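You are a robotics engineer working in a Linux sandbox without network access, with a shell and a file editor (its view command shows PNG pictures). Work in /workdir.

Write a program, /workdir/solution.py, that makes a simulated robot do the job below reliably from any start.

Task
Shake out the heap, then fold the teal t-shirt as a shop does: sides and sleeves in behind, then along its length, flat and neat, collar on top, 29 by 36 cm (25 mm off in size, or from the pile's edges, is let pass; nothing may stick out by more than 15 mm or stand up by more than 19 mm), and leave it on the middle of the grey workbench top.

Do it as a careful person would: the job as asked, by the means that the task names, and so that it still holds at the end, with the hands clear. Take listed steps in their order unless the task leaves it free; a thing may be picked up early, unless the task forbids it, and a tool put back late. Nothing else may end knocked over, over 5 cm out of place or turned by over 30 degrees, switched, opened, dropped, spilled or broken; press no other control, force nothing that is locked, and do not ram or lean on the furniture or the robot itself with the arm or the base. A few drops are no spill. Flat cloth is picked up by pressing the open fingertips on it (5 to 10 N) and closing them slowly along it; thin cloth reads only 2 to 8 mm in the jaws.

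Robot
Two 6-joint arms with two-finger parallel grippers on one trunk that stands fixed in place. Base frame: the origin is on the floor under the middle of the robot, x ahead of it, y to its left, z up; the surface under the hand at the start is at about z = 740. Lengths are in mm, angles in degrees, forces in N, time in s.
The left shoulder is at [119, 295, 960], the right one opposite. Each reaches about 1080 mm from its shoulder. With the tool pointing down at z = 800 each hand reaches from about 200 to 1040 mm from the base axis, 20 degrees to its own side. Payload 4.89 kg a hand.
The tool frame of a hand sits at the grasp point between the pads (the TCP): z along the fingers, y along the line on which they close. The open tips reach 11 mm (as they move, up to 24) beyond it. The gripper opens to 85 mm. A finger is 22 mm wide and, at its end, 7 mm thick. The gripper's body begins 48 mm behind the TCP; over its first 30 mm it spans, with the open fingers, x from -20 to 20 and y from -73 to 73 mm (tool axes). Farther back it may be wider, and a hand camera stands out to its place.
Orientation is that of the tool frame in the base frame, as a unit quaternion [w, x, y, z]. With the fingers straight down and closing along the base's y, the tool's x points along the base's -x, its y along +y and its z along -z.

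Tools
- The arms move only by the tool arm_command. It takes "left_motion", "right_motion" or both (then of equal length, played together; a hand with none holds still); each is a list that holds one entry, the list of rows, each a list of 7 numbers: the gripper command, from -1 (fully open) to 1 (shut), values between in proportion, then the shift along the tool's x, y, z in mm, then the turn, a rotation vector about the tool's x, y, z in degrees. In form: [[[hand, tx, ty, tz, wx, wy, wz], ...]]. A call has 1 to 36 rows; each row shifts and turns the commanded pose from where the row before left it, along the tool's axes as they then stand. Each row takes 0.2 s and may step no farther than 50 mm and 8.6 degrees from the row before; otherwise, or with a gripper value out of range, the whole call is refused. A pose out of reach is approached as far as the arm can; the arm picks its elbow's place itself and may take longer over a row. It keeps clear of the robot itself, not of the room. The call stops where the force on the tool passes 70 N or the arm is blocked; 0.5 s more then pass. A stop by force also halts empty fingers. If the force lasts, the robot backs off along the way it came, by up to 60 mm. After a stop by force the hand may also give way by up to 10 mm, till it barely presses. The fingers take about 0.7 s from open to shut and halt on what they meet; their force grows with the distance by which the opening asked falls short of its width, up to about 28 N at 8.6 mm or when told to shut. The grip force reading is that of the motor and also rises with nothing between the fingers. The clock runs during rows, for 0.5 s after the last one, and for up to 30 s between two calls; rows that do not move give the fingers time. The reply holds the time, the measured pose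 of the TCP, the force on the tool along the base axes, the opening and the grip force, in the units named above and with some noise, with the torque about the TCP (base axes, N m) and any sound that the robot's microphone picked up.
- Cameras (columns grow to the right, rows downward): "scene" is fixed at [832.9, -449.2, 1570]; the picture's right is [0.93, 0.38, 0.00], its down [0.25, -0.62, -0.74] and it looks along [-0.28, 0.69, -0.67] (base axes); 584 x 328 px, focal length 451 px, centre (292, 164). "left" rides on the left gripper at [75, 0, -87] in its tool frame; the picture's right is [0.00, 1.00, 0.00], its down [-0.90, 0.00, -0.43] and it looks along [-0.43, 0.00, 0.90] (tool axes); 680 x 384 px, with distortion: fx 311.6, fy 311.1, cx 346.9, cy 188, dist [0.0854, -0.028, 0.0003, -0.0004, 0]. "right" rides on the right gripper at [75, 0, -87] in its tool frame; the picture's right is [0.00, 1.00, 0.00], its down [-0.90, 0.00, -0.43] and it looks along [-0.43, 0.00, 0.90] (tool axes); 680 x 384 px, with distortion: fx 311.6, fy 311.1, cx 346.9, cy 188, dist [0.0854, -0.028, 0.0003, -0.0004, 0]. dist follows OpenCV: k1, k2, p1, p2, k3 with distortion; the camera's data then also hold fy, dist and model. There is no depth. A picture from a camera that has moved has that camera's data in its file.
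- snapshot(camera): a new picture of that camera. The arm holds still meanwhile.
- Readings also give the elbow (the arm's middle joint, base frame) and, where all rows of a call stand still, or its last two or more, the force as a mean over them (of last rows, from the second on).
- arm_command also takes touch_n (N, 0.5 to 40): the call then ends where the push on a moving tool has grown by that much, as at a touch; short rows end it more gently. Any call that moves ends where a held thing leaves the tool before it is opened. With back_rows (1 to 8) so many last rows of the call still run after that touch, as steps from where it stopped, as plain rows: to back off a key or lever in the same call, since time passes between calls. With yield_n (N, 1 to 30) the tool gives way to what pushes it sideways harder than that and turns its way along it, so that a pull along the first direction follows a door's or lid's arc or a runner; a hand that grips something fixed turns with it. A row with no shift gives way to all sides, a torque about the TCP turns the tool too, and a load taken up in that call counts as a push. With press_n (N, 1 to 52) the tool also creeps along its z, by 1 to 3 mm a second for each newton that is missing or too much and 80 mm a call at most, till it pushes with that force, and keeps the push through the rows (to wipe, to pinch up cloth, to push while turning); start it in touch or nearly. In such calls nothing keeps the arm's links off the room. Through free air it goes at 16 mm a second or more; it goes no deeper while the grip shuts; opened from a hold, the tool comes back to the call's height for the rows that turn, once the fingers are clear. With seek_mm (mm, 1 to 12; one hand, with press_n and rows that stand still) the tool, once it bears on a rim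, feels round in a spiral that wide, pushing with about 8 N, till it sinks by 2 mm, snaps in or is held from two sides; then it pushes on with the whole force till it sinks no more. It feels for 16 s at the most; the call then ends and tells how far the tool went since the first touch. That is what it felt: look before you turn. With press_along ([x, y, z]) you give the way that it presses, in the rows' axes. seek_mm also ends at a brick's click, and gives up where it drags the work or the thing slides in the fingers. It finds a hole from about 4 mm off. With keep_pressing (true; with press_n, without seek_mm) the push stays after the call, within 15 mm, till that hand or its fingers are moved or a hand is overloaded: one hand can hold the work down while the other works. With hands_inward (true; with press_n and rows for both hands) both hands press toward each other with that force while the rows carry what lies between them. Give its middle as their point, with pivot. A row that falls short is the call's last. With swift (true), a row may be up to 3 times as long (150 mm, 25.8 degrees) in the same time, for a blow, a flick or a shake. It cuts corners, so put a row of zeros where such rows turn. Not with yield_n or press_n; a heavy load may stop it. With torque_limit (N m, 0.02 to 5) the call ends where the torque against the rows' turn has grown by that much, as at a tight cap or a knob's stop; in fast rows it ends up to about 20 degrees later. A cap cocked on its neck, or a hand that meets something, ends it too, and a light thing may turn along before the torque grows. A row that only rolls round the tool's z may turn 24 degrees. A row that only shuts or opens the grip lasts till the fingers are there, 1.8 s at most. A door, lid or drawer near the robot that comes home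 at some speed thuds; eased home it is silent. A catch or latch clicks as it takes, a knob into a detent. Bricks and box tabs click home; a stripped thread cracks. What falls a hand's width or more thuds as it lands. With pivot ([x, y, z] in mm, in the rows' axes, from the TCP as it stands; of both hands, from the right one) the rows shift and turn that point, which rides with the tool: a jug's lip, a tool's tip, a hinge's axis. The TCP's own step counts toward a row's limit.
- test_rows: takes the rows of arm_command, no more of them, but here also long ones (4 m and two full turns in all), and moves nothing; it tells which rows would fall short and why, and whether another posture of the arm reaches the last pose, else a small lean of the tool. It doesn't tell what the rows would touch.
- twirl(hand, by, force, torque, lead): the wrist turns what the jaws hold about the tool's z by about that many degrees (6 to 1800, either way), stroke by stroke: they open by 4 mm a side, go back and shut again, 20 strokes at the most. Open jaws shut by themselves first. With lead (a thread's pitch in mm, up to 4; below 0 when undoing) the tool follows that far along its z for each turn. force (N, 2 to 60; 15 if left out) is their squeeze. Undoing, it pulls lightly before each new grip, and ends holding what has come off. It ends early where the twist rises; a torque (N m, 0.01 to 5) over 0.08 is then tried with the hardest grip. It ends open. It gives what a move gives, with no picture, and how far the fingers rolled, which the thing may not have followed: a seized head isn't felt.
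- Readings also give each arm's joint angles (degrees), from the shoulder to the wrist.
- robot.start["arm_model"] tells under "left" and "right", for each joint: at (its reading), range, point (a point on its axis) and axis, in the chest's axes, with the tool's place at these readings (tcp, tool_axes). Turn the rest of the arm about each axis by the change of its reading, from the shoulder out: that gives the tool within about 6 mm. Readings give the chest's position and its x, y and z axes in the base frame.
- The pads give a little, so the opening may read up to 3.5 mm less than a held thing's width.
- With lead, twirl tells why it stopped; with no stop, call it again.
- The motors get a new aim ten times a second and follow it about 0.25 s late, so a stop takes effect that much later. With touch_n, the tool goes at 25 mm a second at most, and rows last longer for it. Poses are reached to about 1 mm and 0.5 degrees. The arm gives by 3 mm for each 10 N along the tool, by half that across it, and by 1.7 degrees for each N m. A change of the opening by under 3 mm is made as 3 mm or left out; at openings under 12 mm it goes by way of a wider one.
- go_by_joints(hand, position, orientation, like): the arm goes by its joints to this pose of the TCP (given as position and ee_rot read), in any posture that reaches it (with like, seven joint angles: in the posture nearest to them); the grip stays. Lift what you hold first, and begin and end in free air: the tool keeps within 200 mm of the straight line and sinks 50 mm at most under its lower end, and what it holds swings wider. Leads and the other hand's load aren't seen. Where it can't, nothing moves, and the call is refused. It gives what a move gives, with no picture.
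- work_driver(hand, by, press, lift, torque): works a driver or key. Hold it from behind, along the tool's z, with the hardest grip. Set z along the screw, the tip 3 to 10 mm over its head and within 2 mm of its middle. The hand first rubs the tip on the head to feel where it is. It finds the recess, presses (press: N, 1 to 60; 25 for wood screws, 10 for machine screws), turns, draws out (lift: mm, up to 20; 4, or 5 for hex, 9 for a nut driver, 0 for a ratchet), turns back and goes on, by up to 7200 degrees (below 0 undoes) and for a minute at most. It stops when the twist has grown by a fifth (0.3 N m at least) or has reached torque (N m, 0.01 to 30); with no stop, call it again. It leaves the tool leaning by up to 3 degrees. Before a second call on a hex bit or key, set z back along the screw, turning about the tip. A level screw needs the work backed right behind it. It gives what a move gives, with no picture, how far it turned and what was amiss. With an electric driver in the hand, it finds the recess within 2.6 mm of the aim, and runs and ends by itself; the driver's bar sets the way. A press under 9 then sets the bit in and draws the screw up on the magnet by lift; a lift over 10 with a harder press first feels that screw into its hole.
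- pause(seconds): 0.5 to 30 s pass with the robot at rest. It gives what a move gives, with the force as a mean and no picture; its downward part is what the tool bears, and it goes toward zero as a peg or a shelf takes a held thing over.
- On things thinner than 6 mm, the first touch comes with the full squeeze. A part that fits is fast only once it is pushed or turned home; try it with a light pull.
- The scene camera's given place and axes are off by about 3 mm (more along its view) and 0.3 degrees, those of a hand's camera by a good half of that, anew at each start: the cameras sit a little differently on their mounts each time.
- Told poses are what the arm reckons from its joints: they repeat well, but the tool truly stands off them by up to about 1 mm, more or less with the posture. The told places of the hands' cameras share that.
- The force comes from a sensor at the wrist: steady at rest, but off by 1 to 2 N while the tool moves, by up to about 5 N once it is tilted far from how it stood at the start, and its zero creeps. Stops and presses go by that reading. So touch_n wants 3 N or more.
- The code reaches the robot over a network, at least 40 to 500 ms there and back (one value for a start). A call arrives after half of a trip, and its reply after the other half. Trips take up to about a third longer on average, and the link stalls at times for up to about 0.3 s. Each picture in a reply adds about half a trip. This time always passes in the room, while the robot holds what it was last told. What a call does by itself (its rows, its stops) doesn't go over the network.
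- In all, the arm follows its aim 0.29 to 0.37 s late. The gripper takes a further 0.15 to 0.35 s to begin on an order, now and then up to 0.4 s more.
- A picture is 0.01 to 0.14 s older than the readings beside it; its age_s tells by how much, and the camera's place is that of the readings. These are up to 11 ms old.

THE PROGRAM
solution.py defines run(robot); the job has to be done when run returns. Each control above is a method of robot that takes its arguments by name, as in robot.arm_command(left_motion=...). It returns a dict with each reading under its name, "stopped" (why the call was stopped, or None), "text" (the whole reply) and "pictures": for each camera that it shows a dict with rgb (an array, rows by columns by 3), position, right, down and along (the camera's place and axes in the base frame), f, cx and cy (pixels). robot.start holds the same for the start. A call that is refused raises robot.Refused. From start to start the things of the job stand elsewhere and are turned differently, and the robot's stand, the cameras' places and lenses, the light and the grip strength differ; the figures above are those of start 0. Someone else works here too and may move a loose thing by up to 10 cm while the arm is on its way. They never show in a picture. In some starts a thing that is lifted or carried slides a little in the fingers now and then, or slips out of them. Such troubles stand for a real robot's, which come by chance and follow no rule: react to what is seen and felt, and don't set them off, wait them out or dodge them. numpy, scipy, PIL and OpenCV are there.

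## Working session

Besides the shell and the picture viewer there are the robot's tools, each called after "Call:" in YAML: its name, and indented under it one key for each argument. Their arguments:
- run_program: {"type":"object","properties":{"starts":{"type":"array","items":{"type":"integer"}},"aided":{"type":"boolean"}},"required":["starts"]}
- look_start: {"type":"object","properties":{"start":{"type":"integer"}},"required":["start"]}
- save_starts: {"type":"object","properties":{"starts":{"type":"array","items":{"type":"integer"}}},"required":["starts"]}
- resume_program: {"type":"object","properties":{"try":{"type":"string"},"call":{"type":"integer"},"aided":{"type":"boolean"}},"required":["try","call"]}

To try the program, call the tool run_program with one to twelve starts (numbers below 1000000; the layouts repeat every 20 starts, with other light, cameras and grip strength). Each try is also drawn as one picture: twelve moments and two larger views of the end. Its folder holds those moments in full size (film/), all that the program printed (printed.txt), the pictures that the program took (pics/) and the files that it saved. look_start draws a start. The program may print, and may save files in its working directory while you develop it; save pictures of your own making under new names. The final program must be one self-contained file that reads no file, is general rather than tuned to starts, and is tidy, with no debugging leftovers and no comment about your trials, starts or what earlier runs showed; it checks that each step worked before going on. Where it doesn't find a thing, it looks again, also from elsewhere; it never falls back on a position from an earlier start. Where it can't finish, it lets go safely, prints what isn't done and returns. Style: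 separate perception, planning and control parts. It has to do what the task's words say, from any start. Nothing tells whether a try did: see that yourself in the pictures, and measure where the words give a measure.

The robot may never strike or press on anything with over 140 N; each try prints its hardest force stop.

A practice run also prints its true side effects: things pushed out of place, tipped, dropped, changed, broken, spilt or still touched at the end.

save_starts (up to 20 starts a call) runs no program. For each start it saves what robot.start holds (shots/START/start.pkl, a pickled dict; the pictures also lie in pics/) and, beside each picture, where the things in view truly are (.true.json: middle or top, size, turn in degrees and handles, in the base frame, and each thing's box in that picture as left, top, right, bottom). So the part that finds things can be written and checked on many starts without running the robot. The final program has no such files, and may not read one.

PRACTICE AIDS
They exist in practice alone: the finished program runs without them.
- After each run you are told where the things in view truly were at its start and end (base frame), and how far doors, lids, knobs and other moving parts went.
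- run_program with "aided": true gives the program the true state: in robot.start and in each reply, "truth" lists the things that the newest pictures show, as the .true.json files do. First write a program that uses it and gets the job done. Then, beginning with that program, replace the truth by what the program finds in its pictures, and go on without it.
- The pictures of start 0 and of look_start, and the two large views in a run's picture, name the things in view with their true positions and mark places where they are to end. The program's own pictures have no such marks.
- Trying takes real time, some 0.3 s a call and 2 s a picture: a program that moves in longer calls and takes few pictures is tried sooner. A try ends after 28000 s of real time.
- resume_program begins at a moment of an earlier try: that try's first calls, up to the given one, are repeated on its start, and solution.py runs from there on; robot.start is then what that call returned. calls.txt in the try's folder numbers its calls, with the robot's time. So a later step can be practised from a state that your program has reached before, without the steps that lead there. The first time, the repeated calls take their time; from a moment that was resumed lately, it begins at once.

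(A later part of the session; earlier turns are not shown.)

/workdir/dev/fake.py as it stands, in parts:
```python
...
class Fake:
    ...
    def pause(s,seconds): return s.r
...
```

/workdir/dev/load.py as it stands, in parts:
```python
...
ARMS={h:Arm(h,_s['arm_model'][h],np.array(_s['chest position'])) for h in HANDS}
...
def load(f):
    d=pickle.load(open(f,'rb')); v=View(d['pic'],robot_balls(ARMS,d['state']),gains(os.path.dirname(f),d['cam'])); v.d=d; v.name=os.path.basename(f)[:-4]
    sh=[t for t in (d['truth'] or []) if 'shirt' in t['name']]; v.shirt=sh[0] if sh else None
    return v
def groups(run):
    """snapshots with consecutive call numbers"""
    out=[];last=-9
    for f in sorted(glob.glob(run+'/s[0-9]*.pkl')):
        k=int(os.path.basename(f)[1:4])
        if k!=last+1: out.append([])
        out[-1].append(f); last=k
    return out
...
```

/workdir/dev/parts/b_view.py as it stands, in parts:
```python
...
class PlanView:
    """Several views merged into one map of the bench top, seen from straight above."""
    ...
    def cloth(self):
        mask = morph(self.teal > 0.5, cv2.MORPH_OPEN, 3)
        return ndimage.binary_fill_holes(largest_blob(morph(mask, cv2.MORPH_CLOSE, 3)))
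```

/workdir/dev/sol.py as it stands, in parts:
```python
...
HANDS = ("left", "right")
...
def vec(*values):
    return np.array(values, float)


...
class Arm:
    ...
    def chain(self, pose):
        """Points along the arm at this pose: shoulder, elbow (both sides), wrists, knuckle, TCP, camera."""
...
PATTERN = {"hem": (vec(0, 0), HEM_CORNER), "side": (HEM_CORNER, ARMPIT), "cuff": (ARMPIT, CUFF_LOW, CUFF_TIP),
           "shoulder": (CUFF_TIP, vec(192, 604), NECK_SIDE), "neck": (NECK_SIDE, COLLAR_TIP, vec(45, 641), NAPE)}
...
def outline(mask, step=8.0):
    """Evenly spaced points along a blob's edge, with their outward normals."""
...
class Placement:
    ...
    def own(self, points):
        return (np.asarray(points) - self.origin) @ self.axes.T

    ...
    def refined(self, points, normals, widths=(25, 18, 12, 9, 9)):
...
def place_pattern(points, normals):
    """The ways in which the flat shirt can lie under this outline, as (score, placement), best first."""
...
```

View /tmp/a.png

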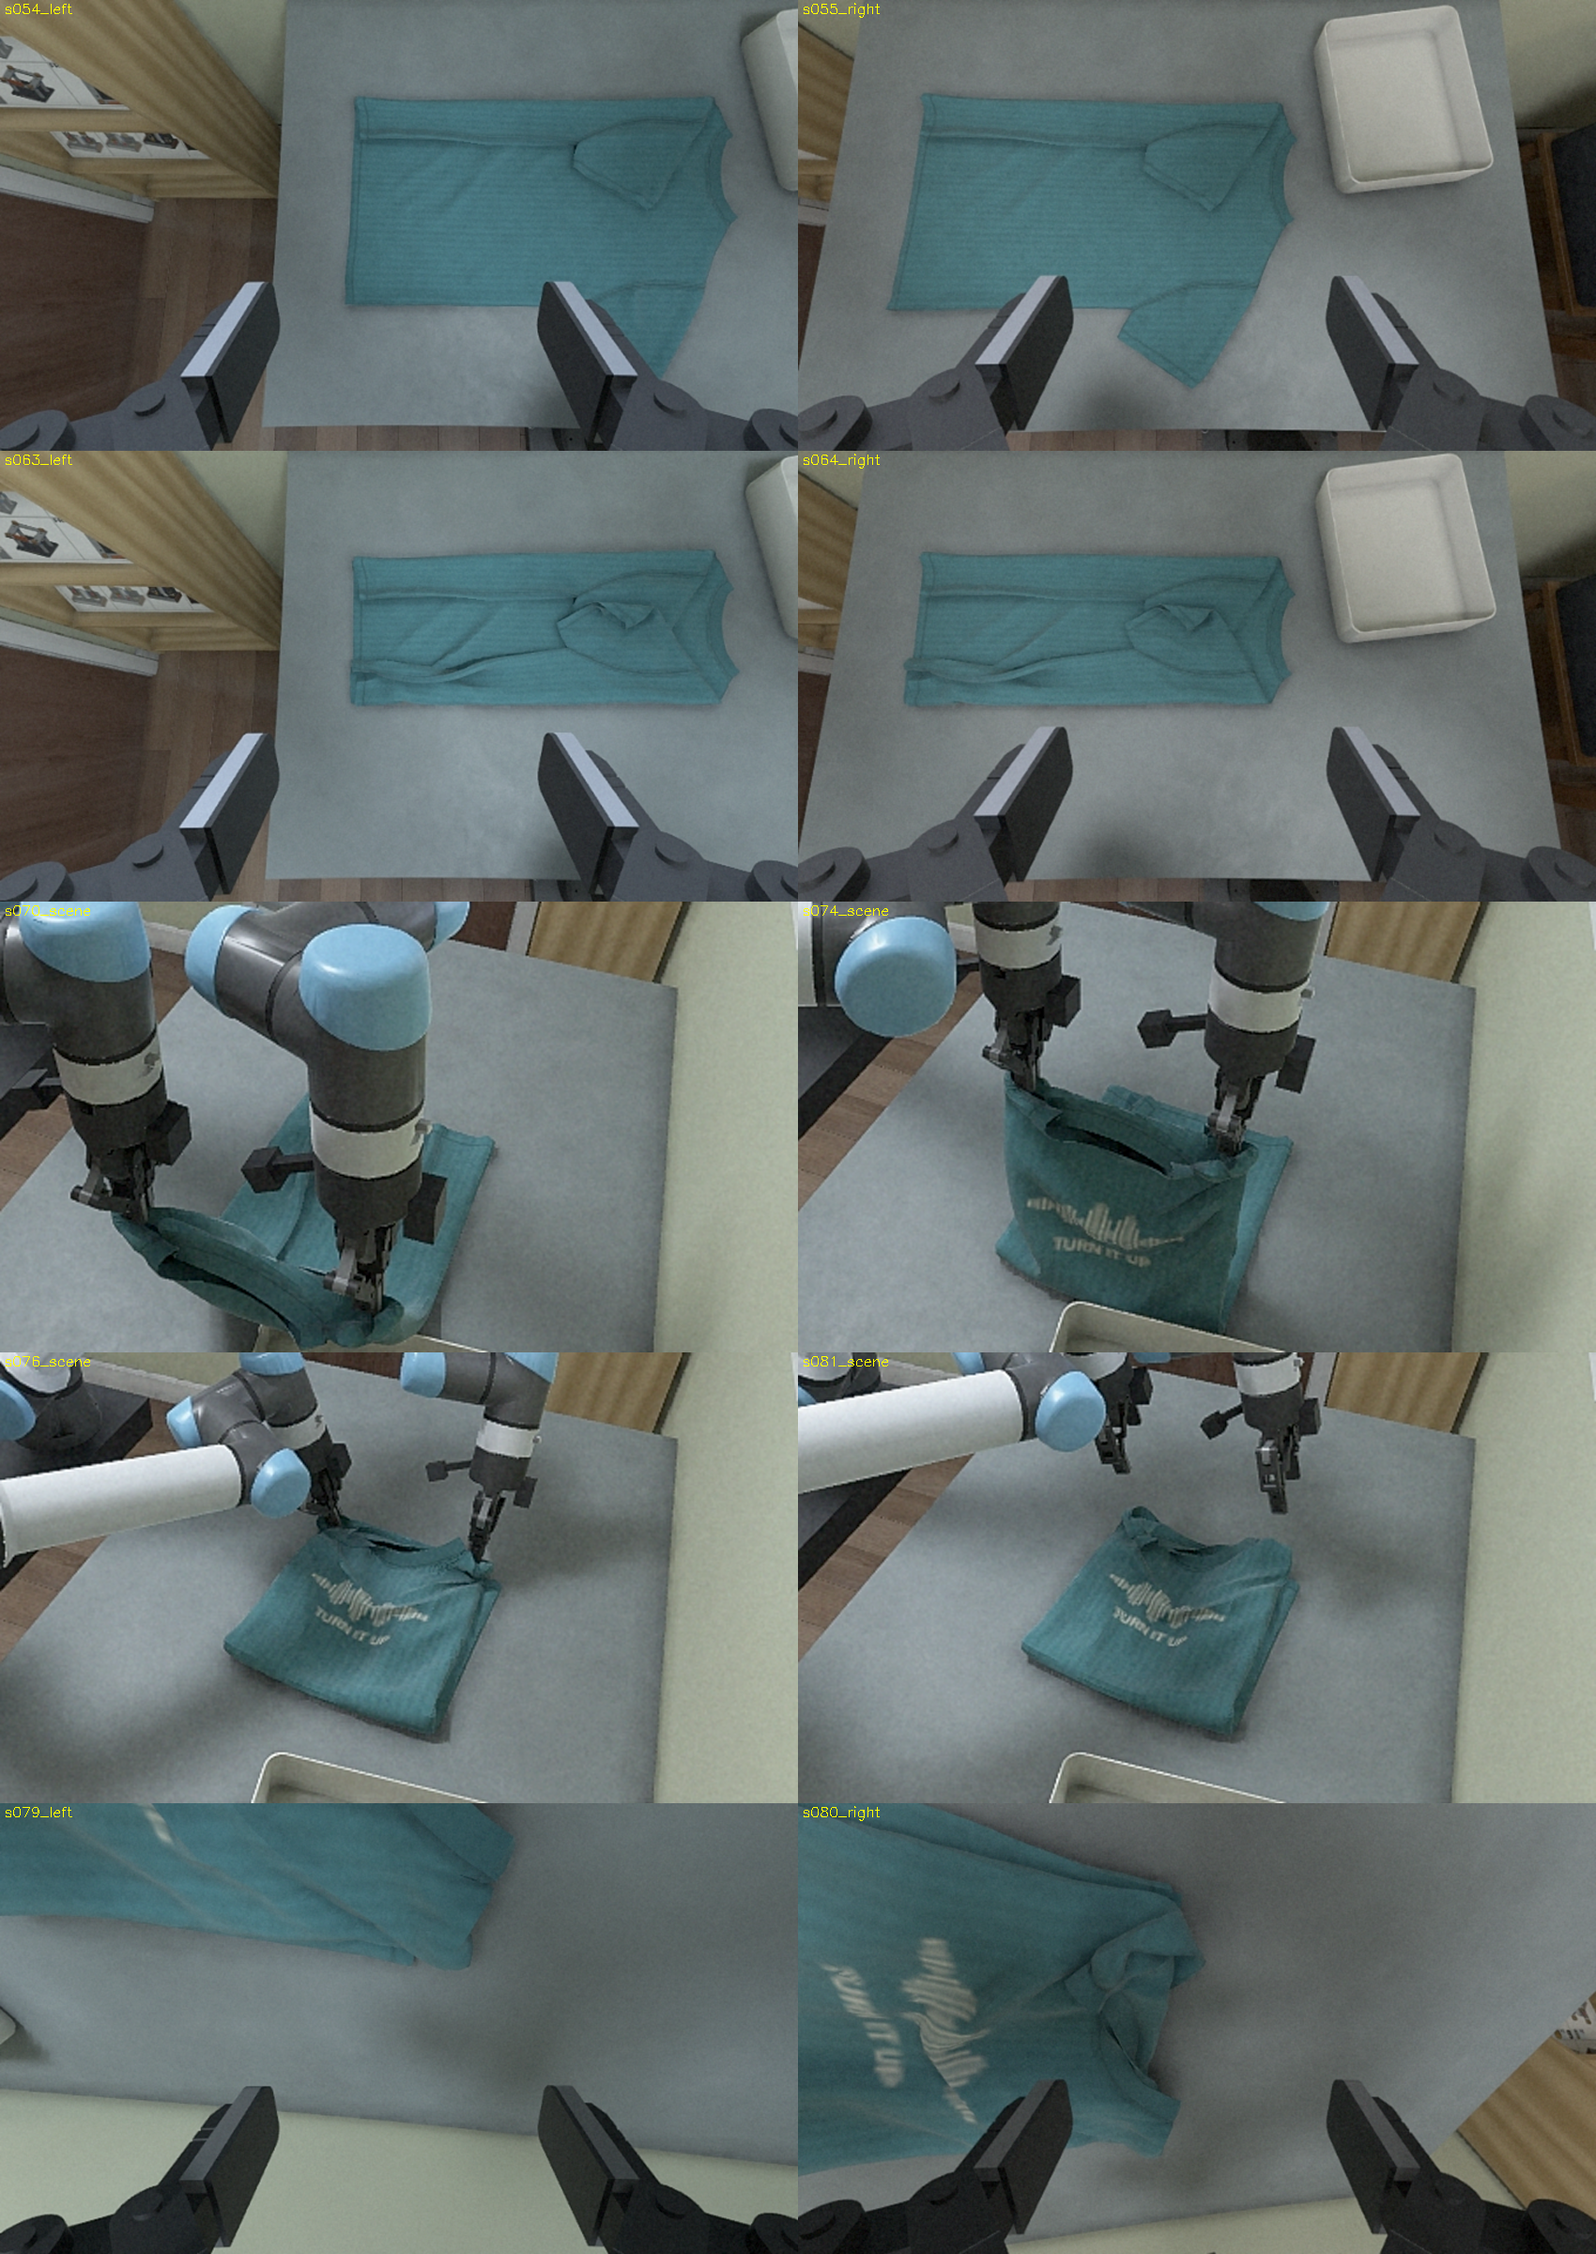

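```bash
cd /workdir; cp solution.py dev/sol_007.py; cat > solution.py <<'E'
import time,os
def run(robot):
    t=time.time()
    robot.pause(seconds=8)
    print(os.getcwd(),t%1000,time.time()%1000,[k for k in robot.start])
E
for k in 0 1 4; do grep -E "snap left" runs/007_start$k/log.txt | sed -E 's/neck.*open/open/' | cut -c1-130; done
```

```text
  #2 snap left oc [[494, 319, 742], [525, 300, 741], [495, 237, 770], [496, 250, 744]] open 0.12 top 881
  #20 snap left oc [[305, 780, 742], [640, 518, 746], [374, 115, 751], [585, 666, 742]] open 0.41 top 788
  #31 snap left oc [[762, 747, 742], [359, 727, 752], [340, 180, 766], [705, 307, 741]] open 0.79 top 793
  #43 snap left oc [[816, 817, 742], [447, 735, 754], [381, 212, 753], [624, 324, 745]] open 0.73 top 764
  #54 snap left oc [[440, 741, 754], [752, 721, 759], [622, 192, 751], [323, 221, 748]] open 0.76 top 761
  #63 snap left oc [[593, 735, 763], [734, 725, 759], [612, 198, 747], [670, 232, 769]] open 0.54 top 773
  #71 snap left oc [[605, 364, 762], [749, 356, 759], [607, -78, 929], [604, -41, 860]] open 0.41 top 1026
  #79 snap left oc [[609, 400, 753], [748, 384, 749], [748, 295, 749], [545, 293, 752]] open 0.26 top 797
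  #2 snap left oc [[494, 272, 749], [597, 307, 741], [503, 178, 748], [514, 349, 741]] open 0.12 top 871
  #19 snap left oc [[819, 232, 747], [799, 689, 751], [334, 771, 750], [380, 122, 750]] open 0.73 top 774
  #30 snap left oc [[968, 624, 742], [557, 674, 753], [309, 219, 748], [962, 145, 756]] open 0.80 top 779
  #41 snap left oc [[585, 596, 742], [930, 583, 743], [937, 64, 767], [346, 266, 746]] open 0.77 top 772
  #52 snap left oc [[794, 679, 743], [823, 241, 742], [324, 122, 745], [331, 783, 762]] open 0.76 top 780
  #63 snap left oc [[580, 580, 742], [951, 610, 742], [983, 111, 746], [330, 277, 748]] open 0.83 top 782
  #74 snap left oc [[378, 647, 742], [813, 685, 741], [661, 212, 751], [320, 139, 748]] open 0.81 top 773
  #85 snap left oc [[728, 696, 752], [443, 673, 761], [340, 153, 741], [637, 177, 750]] open 0.76 top 765
  #96 snap left oc [[400, 679, 742], [774, 709, 758], [648, 197, 745], [318, 137, 741]] open 0.82 top 770
  #107 snap left oc [[803, 742, 751], [385, 688, 743], [321, 139, 741], [655, 217, 748]] open 0.82 top 765
  #2 snap left oc [[694, 318, 742], [725, 300, 741], [695, 237, 770], [696, 250, 744]] open 0.12 top 881
  #19 snap left oc [[585, 772, 742], [804, 512, 742], [524, 145, 758], [759, 622, 741]] open 0.44 top 783
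  #30 snap left oc [[908, 756, 743], [519, 735, 752], [551, 204, 746], [811, 251, 741]] open 0.81 top 777
  #41 snap left oc [[629, 691, 742], [909, 694, 755], [806, 162, 755], [507, 196, 752]] open 0.73 top 772
  #52 snap left oc [[921, 700, 746], [620, 707, 746], [491, 173, 743], [808, 181, 754]] open 0.78 top 770
  #63 snap left oc [[501, 657, 742], [966, 751, 752], [813, 234, 749], [483, 121, 746]] open 0.84 top 764
  #74 snap left oc [[889, 718, 754], [580, 699, 742], [498, 164, 742], [806, 186, 751]] open 0.77 top 762
  #85 snap left oc [[615, 707, 742], [894, 683, 747], [802, 164, 750], [489, 176, 742]] open 0.77 top 763
  #96 snap left oc [[954, 733, 747], [536, 672, 742], [471, 141, 741], [802, 215, 752]] open 0.83 top 763
  #107 snap left oc [[591, 708, 742], [861, 696, 746], [799, 180, 755], [497, 167, 742]] open 0.77 top 773
```

Call:
resume_program:
  try: "007_start0"
  call: 1
  aided: true

```text
start 0: the program ran to its end; ended at 12 s after 1 calls; force stops 0; side effects: none; picture: runs/008_start0/film.png
truly, at the start (base frame, mm): teal t-shirt middle [592.0, 276.0, 786.0], its own corners (two of the hem, then the upper outer ends) [[494.0, 319.0, 742.0], [525.0, 300.0, 741.0], [495.0, 237.0, 770.0], [496.0, 250.0, 744.0]], the middle of its top edge [650.0, 255.0, 819.0], 12% lying open; washing basket middle [801.0, -118.0, 775.0], turned -173.0 degrees
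truly, at the end (base frame, mm): teal t-shirt middle [592.0, 276.0, 786.0], its own corners (two of the hem, then the upper outer ends) [[494.0, 319.0, 742.0], [525.0, 300.0, 741.0], [495.0, 237.0, 770.0], [496.0, 250.0, 744.0]], the middle of its top edge [650.0, 255.0, 819.0], 12% lying open
/workdir/runs/008_start0 959.2046666145325 964.0730731487274 ['stopped', 'text', 'time', 'left_position', 'left_ee_rot', 'left_wrist_force', 'left_moment', 'left_width', 'left_grasp_force', 'left_joint angles', 'left_elbow', 'right_position', 'right_ee_rot', 'right_wrist_force', 'right_moment', 'right_width', 'right_grasp_force', 'right_joint angles', 'right_elbow', "left joints allow a turn about the tool's z of", "right joints allow a turn about the tool's z of", 'chest position', 'chest axes', 'truth', 'pictures', 'arm_model']
```

Call:
resume_program:
  try: "007_start1"
  call: 1
  aided: true

```text
start 1: the program ran to its end; ended at 12 s after 1 calls; force stops 0; side effects: none; picture: runs/009_start1/film.png
truly, at the start (base frame, mm): teal t-shirt middle [589.0, 285.0, 781.0], its own corners (two of the hem, then the upper outer ends) [[494.0, 272.0, 749.0], [597.0, 307.0, 741.0], [503.0, 178.0, 748.0], [514.0, 349.0, 741.0]], the middle of its top edge [695.0, 250.0, 744.0], 12% lying open; washing basket middle [735.0, -160.0, 775.0], turned 178.0 degrees
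truly, at the end (base frame, mm): teal t-shirt middle [589.0, 285.0, 781.0], its own corners (two of the hem, then the upper outer ends) [[494.0, 272.0, 749.0], [597.0, 307.0, 741.0], [503.0, 178.0, 748.0], [514.0, 349.0, 741.0]], the middle of its top edge [695.0, 250.0, 744.0], 12% lying open
/workdir/runs/009_start1 21.770249128341675 27.21400737762451 ['stopped', 'text', 'time', 'left_position', 'left_ee_rot', 'left_wrist_force', 'left_moment', 'left_width', 'left_grasp_force', 'left_joint angles', 'left_elbow', 'right_position', 'right_ee_rot', 'right_wrist_force', 'right_moment', 'right_width', 'right_grasp_force', 'right_joint angles', 'right_elbow', "left joints allow a turn about the tool's z of", "right joints allow a turn about the tool's z of", 'chest position', 'chest axes', 'truth', 'pictures', 'arm_model']
```

```bash
cd /workdir/dev; grep -h "out of reach" ../runs/007_start*/log.txt | sed -E 's/F\[[^]]*\] //g' | cut -c1-330 | awk '!s[substr($0,60,40)]++' | head -20; grep -B1 "#1[12][0-9] .*out of reach" ../runs/007_start2/log.txt | grep pinch; python - <<'E'
from load import *
def show(name,L,R):
    P={'left':vec(*L),'right':vec(*R)}
    cl=[]
    for h in HANDS:
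        ch=ARMS[h].chain(P[h]); sh=np.linspace(0,1,8)[:,None]
        cl.append(np.vstack([np.column_stack([a+(b-a)*sh,np.full(8,r),np.full(8,i)]) for i,(a,b,r) in enumerate(zip(ch[:-1],ch[1:],(60,65,48,45,45,48,35)))]))
    g=spatial.distance.cdist(cl[0][:,:3],cl[1][:,:3])-cl[0][:,3:4]-cl[1][:,3]
    i,j=np.unravel_index(np.argmin(g),g.shape); print(name,round(g.min()),'L seg',cl[0][i,4],cl[0][i,:3].round(),'R seg',cl[1][j,4],cl[1][j,:3].round())
show('3 target',(936,384,832,0,0,151),(461,184,832,0,0,62))
show('3 stuck',(927,389,843,0,0,151),(460,187,832,0,0,62))
show('3 low',(927,389,809,0,0,151),(460,187,800,0,0,62))
show('3 ok #35',(929,346,766,0,0,151),(445,140,767,0,0,62))
show('0 ok',(771,118,768,0,0,-2),(554,124,766,0,0,-2))
show('0 ok',(768,78,1030,0,0,-2),(552,85,1030,0,0,-2))
show('0 stuck',(780,396,897,0,-25,-1),(561,399,901,18,6,-1))
E
python - <<'E'
import json,glob
for k in range(20):
    d=json.load(open(glob.glob('/workdir/shots/%d/pics/*scene.true.json'%k)[0]))
    d=d if isinstance(d,list) else d.get('things',d)
    sh=[t for t in d if 'shirt' in t['name']][0]; z=[t for t in d if 'middle of' in t['name']]
    c=sh['centre']; print(k,c,[round(a-b) for a,b in zip(sh['neck'],c)],sh['top_z'],z[0]['top'] if z else '')
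E
```

```text
  #77 [2694 +28] t=205.3 (+4.3, 12 rows)  L [780, 396, 897] w85.3 g0 R [561, 399, 901] w85.3 g0  left hand out of reach, approached as far as the arm can: row 11 (row 11: the arm would meet the other arm; short by 7.0 mm and 3.0 degrees)
  #78 [2697 +3] t=206.5 (+1.2, 10 rows) {'swift': True} L [776, 399, 902] w85.3 g0 R [556, 390, 922] w85.3 g0  left hand out of reach, approached as far as the arm can: row 1 (row 1: the arm would meet the other arm; short by 49.0 mm and 16.0 degrees) right hand out of reach, approached as far as the arm can: row 1 (row 1: the a
  #118 [3511 +2] t=299.0 (+3.6, 10 rows) {'swift': True} L [834, 496, 907] w44.9 g0 R [399, 457, 889] w45.2 g0  left hand out of reach, approached as far as the arm can: row 7 (row 7: the arm would meet the other arm; short by 23.0 mm and 6.0 degrees)
  #123 [3519 +3] t=309.5 (+3.8, 9 rows)  L [838, 496, 946] w84.7 g0 R [395, 472, 912] w85.3 g0  right hand out of reach, approached as far as the arm can: row 7 (row 7: the arm would meet the other arm; short by 15.0 mm and 3.0 degrees)
  #44 [1614 +3] t=106.2 (+3.1, 9 rows) {'swift': True} L [927, 389, 843] w45.1 g0 R [460, 187, 832] w45.1 g0  left hand out of reach, approached as far as the arm can: row 7 (row 7: the arm would meet the other arm; short by 15.0 mm and 1.0 degrees)
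  #49 [1631 +6] t=115.3 (+3.3, 8 rows)  L [927, 389, 894] w85.2 g0 R [460, 186, 868] w84.8 g0  right hand out of reach, approached as far as the arm can: row 7 (row 7: the arm would meet the other arm; short by 17.0 mm and 0.0 degrees)
  #54 [1643 +3] t=121.4 (+3.6, 9 rows) {'swift': True} L [929, 389, 844] w45.1 g0 R [461, 184, 832] w44.9 g0  left hand out of reach, approached as far as the arm can: row 7 (row 7: the arm would meet the other arm; short by 15.0 mm and 1.0 degrees)
  #59 [1660 +7] t=131.9 (+4.4, 8 rows)  L [931, 389, 938] w85.2 g0 R [460, 183, 888] w85.2 g0  right hand out of reach, approached as far as the arm can: row 8 (row 8: the arm would meet the other arm; short by 41.0 mm and 0.0 degrees)
  #64 [1673 +3] t=137.3 (+3.2, 9 rows) {'swift': True} L [932, 386, 837] w45.1 g0 R [462, 183, 832] w45.1 g0  left hand out of reach, approached as far as the arm can: row 7 (row 7: the arm would meet the other arm; short by 8.0 mm and 1.0 degrees)
  #69 [1684 +5] t=146.5 (+3.3, 8 rows)  L [932, 387, 891] w85.2 g0 R [462, 183, 843] w85.2 g0  right hand out of reach, approached as far as the arm can: row 7 (row 7: the arm would meet the other arm; short by 41.0 mm and 0.0 degrees)
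  #74 [1695 +4] t=153.2 (+3.7, 9 rows) {'swift': True} L [931, 387, 837] w45.1 g0 R [461, 185, 832] w45.1 g0  left hand out of reach, approached as far as the arm can: row 7 (row 7: the arm would meet the other arm; short by 6.0 mm and 0.0 degrees)
  #79 [1711 +8] t=162.4 (+3.4, 8 rows)  L [931, 387, 843] w40.0 g0 R [461, 185, 833] w40.0 g0  right hand out of reach, approached as far as the arm can: row 6 (row 6: the arm would meet the other arm; short by 7.0 mm and 0.0 degrees)
  #84 [1721 +2] t=167.2 (+2.7, 9 rows) {'swift': True} L [927, 386, 843] w45.1 g0 R [461, 185, 831] w45.1 g0  left hand out of reach, approached as far as the arm can: row 7 (row 7: the arm would meet the other arm; short by 15.0 mm and 1.0 degrees)
  #89 [1737 +7] t=176.4 (+3.3, 8 rows)  L [928, 388, 895] w85.2 g0 R [461, 186, 858] w85.2 g0  right hand out of reach, approached as far as the arm can: row 7 (row 7: the arm would meet the other arm; short by 25.0 mm and 0.0 degrees)
  #94 [1749 +4] t=183.0 (+3.6, 9 rows) {'swift': True} L [932, 390, 843] w45.1 g0 R [460, 182, 833] w45.1 g0  left hand out of reach, approached as far as the arm can: row 7 (row 7: the arm would meet the other arm; short by 14.0 mm and 1.0 degrees)
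pinch scheme 0 {'right': [383.0, 514.0, 764.0, -13.0, 27.0, 116.0], 'left': [896.0, 503.0, 762.0, 0.0, 0.0, 38.0]}
3 target 50 L seg 1.0 [ 454.  330. 1148.] R seg 5.0 [ 461.  184. 1074.]
3 stuck 57 L seg 0.0 [ 393.  325. 1135.] R seg 5.0 [ 460.  187. 1074.]
3 low 65 L seg 0.0 [ 398.  326. 1126.] R seg 5.0 [ 460.  187. 1042.]
3 ok #35 92 L seg 0.0 [ 402.  310. 1106.] R seg 5.0 [ 445.  140. 1009.]
0 ok 28 L seg 3.0 [ 674.  141. 1010.] R seg 5.0 [ 554.  124. 1008.]
0 ok 29 L seg 3.0 [ 672.  106. 1272.] R seg 5.0 [ 552.   85. 1272.]
0 stuck 83 L seg 0.0 [ 275.  345. 1201.] R seg 3.0 [ 429.  297. 1103.]
0 [592.0, 276.0, 786.0] [58, -21, 33] 881.0 
1 [589.0, 285.0, 781.0] [106, -35, -37] 871.0 
2 [651.0, 105.0, 781.0] [-106, 34, -37] 871.0 
3 [749.0, 213.0, 786.0] [-58, 22, 33] 881.0 
4 [792.0, 276.0, 786.0] [58, -21, 33] 881.0 
5 [751.0, 105.0, 781.0] [-106, 34, -37] 871.0 
6 [639.0, 335.0, 781.0] [106, -34, -37] 871.0 
7 [689.0, 185.0, 781.0] [106, -35, -37] 871.0 
8 [792.0, 276.0, 786.0] [58, -21, 33] 881.0 
9 [749.0, 213.0, 786.0] [-58, 22, 33] 881.0 
10 [739.0, 185.0, 781.0] [106, -35, -37] 871.0 
11 [749.0, 213.0, 786.0] [-58, 22, 33] 881.0 
12 [749.0, 313.0, 786.0] [-58, 22, 33] 881.0 
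13 [792.0, 176.0, 786.0] [58, -21, 33] 881.0 
14 [741.0, 326.0, 786.0] [59, -21, 33] 881.0 
15 [792.0, 276.0, 786.0] [58, -21, 33] 881.0 
16 [692.0, 276.0, 786.0] [58, -21, 33] 881.0 
17 [751.0, 255.0, 781.0] [-106, 34, -37] 871.0 
18 [649.0, 213.0, 786.0] [-58, 22, 33] 881.0 
19 [640.0, 335.0, 781.0] [105, -35, -37] 871.0 
```

```bash
cd /workdir/dev; python - <<'E'
from load import *
ims=[]
for run,g in (('007_start0','s054'),('007_start1','s085'),('007_start1','s096'),('007_start4','s085'),('007_start4','s063'),('007_start1','s074')):
    fs=[x for x in groups('/workdir/runs/'+run) if g in x[0]][0]
    vs=[load(f) for f in fs[:2]]; pl=PlanView(vs,745); m=pl.cloth(); P,N=outline(m)
    s,p=place_pattern(P,N)[0]
    top=p.own(P)[:,1]>330
    pt=p.refined(P[top],N[top]); o=pt.own(P); n=N@pt.axes.T
    hem=o[(n[:,1]<-0.9)&(o[:,1]<60)]
    sh=vs[0].shirt
    print(run,g,'hem v by u',[(int(u),round(float(np.median(hem[np.abs(hem[:,0]-u)<25,1])))) for u in(-120,-40,40,120,200) if (np.abs(hem[:,0]-u)<25).any()],'top',o[:,1].max().round(),'neck',pt.own(sh['neck'][:2]).round(),'corners',pt.own(np.array(sh['own_corners'])[:,:2]).round().tolist())
    im=np.full((800,800,3),255,np.uint8); f=lambda q:np.round(np.column_stack([400+q[:,0],740-q[:,1]])*4).astype(np.int32)
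    half=np.vstack([c for cs in PATTERN.values() for c in cs]); full=np.vstack([half,half[::-1]*(-1,1)])
    if not ims: base=im; cv2.polylines(base,[f(full)],True,(0,0,255),1,cv2.LINE_AA,2)
    cv2.polylines(base,[f(o)],True,(120,80,0),1,cv2.LINE_AA,2); ims.append(1)
cv2.imwrite('/tmp/a.png',cv2.resize(base,None,fx=1.4,fy=1.4,interpolation=cv2.INTER_CUBIC))
E
```

```text
007_start0 s054 hem v by u [(-120, -19), (-40, -17), (40, -14), (120, -11), (200, -12)] top 664.0 neck [-14. 648.] corners [[245.0, -7.0], [-68.0, -1.0], [38.0, 533.0], [338.0, 518.0]]
007_start1 s085 hem v by u [(-120, -25), (-40, -21), (40, -21), (120, -21), (200, -21)] top 660.0 neck [ -6. 640.] corners [[-73.0, -8.0], [213.0, -2.0], [346.0, 511.0], [48.0, 505.0]]
007_start1 s096 hem v by u [(-120, -27), (-40, -27), (40, -27), (120, -28), (200, -24)] top 657.0 neck [ -8. 638.] corners [[231.0, -23.0], [-144.0, -30.0], [14.0, 473.0], [347.0, 513.0]]
007_start4 s085 hem v by u [(-120, -16), (-40, -16), (40, -18), (120, -20), (200, -22)] top 660.0 neck [ -8. 641.] corners [[220.0, -20.0], [-59.0, 2.0], [30.0, 522.0], [343.0, 512.0]]
007_start4 s063 hem v by u [(-120, -20), (-40, -20), (40, -19), (120, -19), (200, -15)] top 659.0 neck [ -7. 640.] corners [[229.0, -12.0], [-245.0, -22.0], [-3.0, 460.0], [342.0, 512.0]]
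007_start1 s074 hem v by u [(-120, -9), (-40, -9), (40, -12), (120, -8), (200, 1)] top 668.0 neck [-12. 641.] corners [[243.0, 8.0], [-193.0, 9.0], [0.0, 467.0], [346.0, 509.0]]
```

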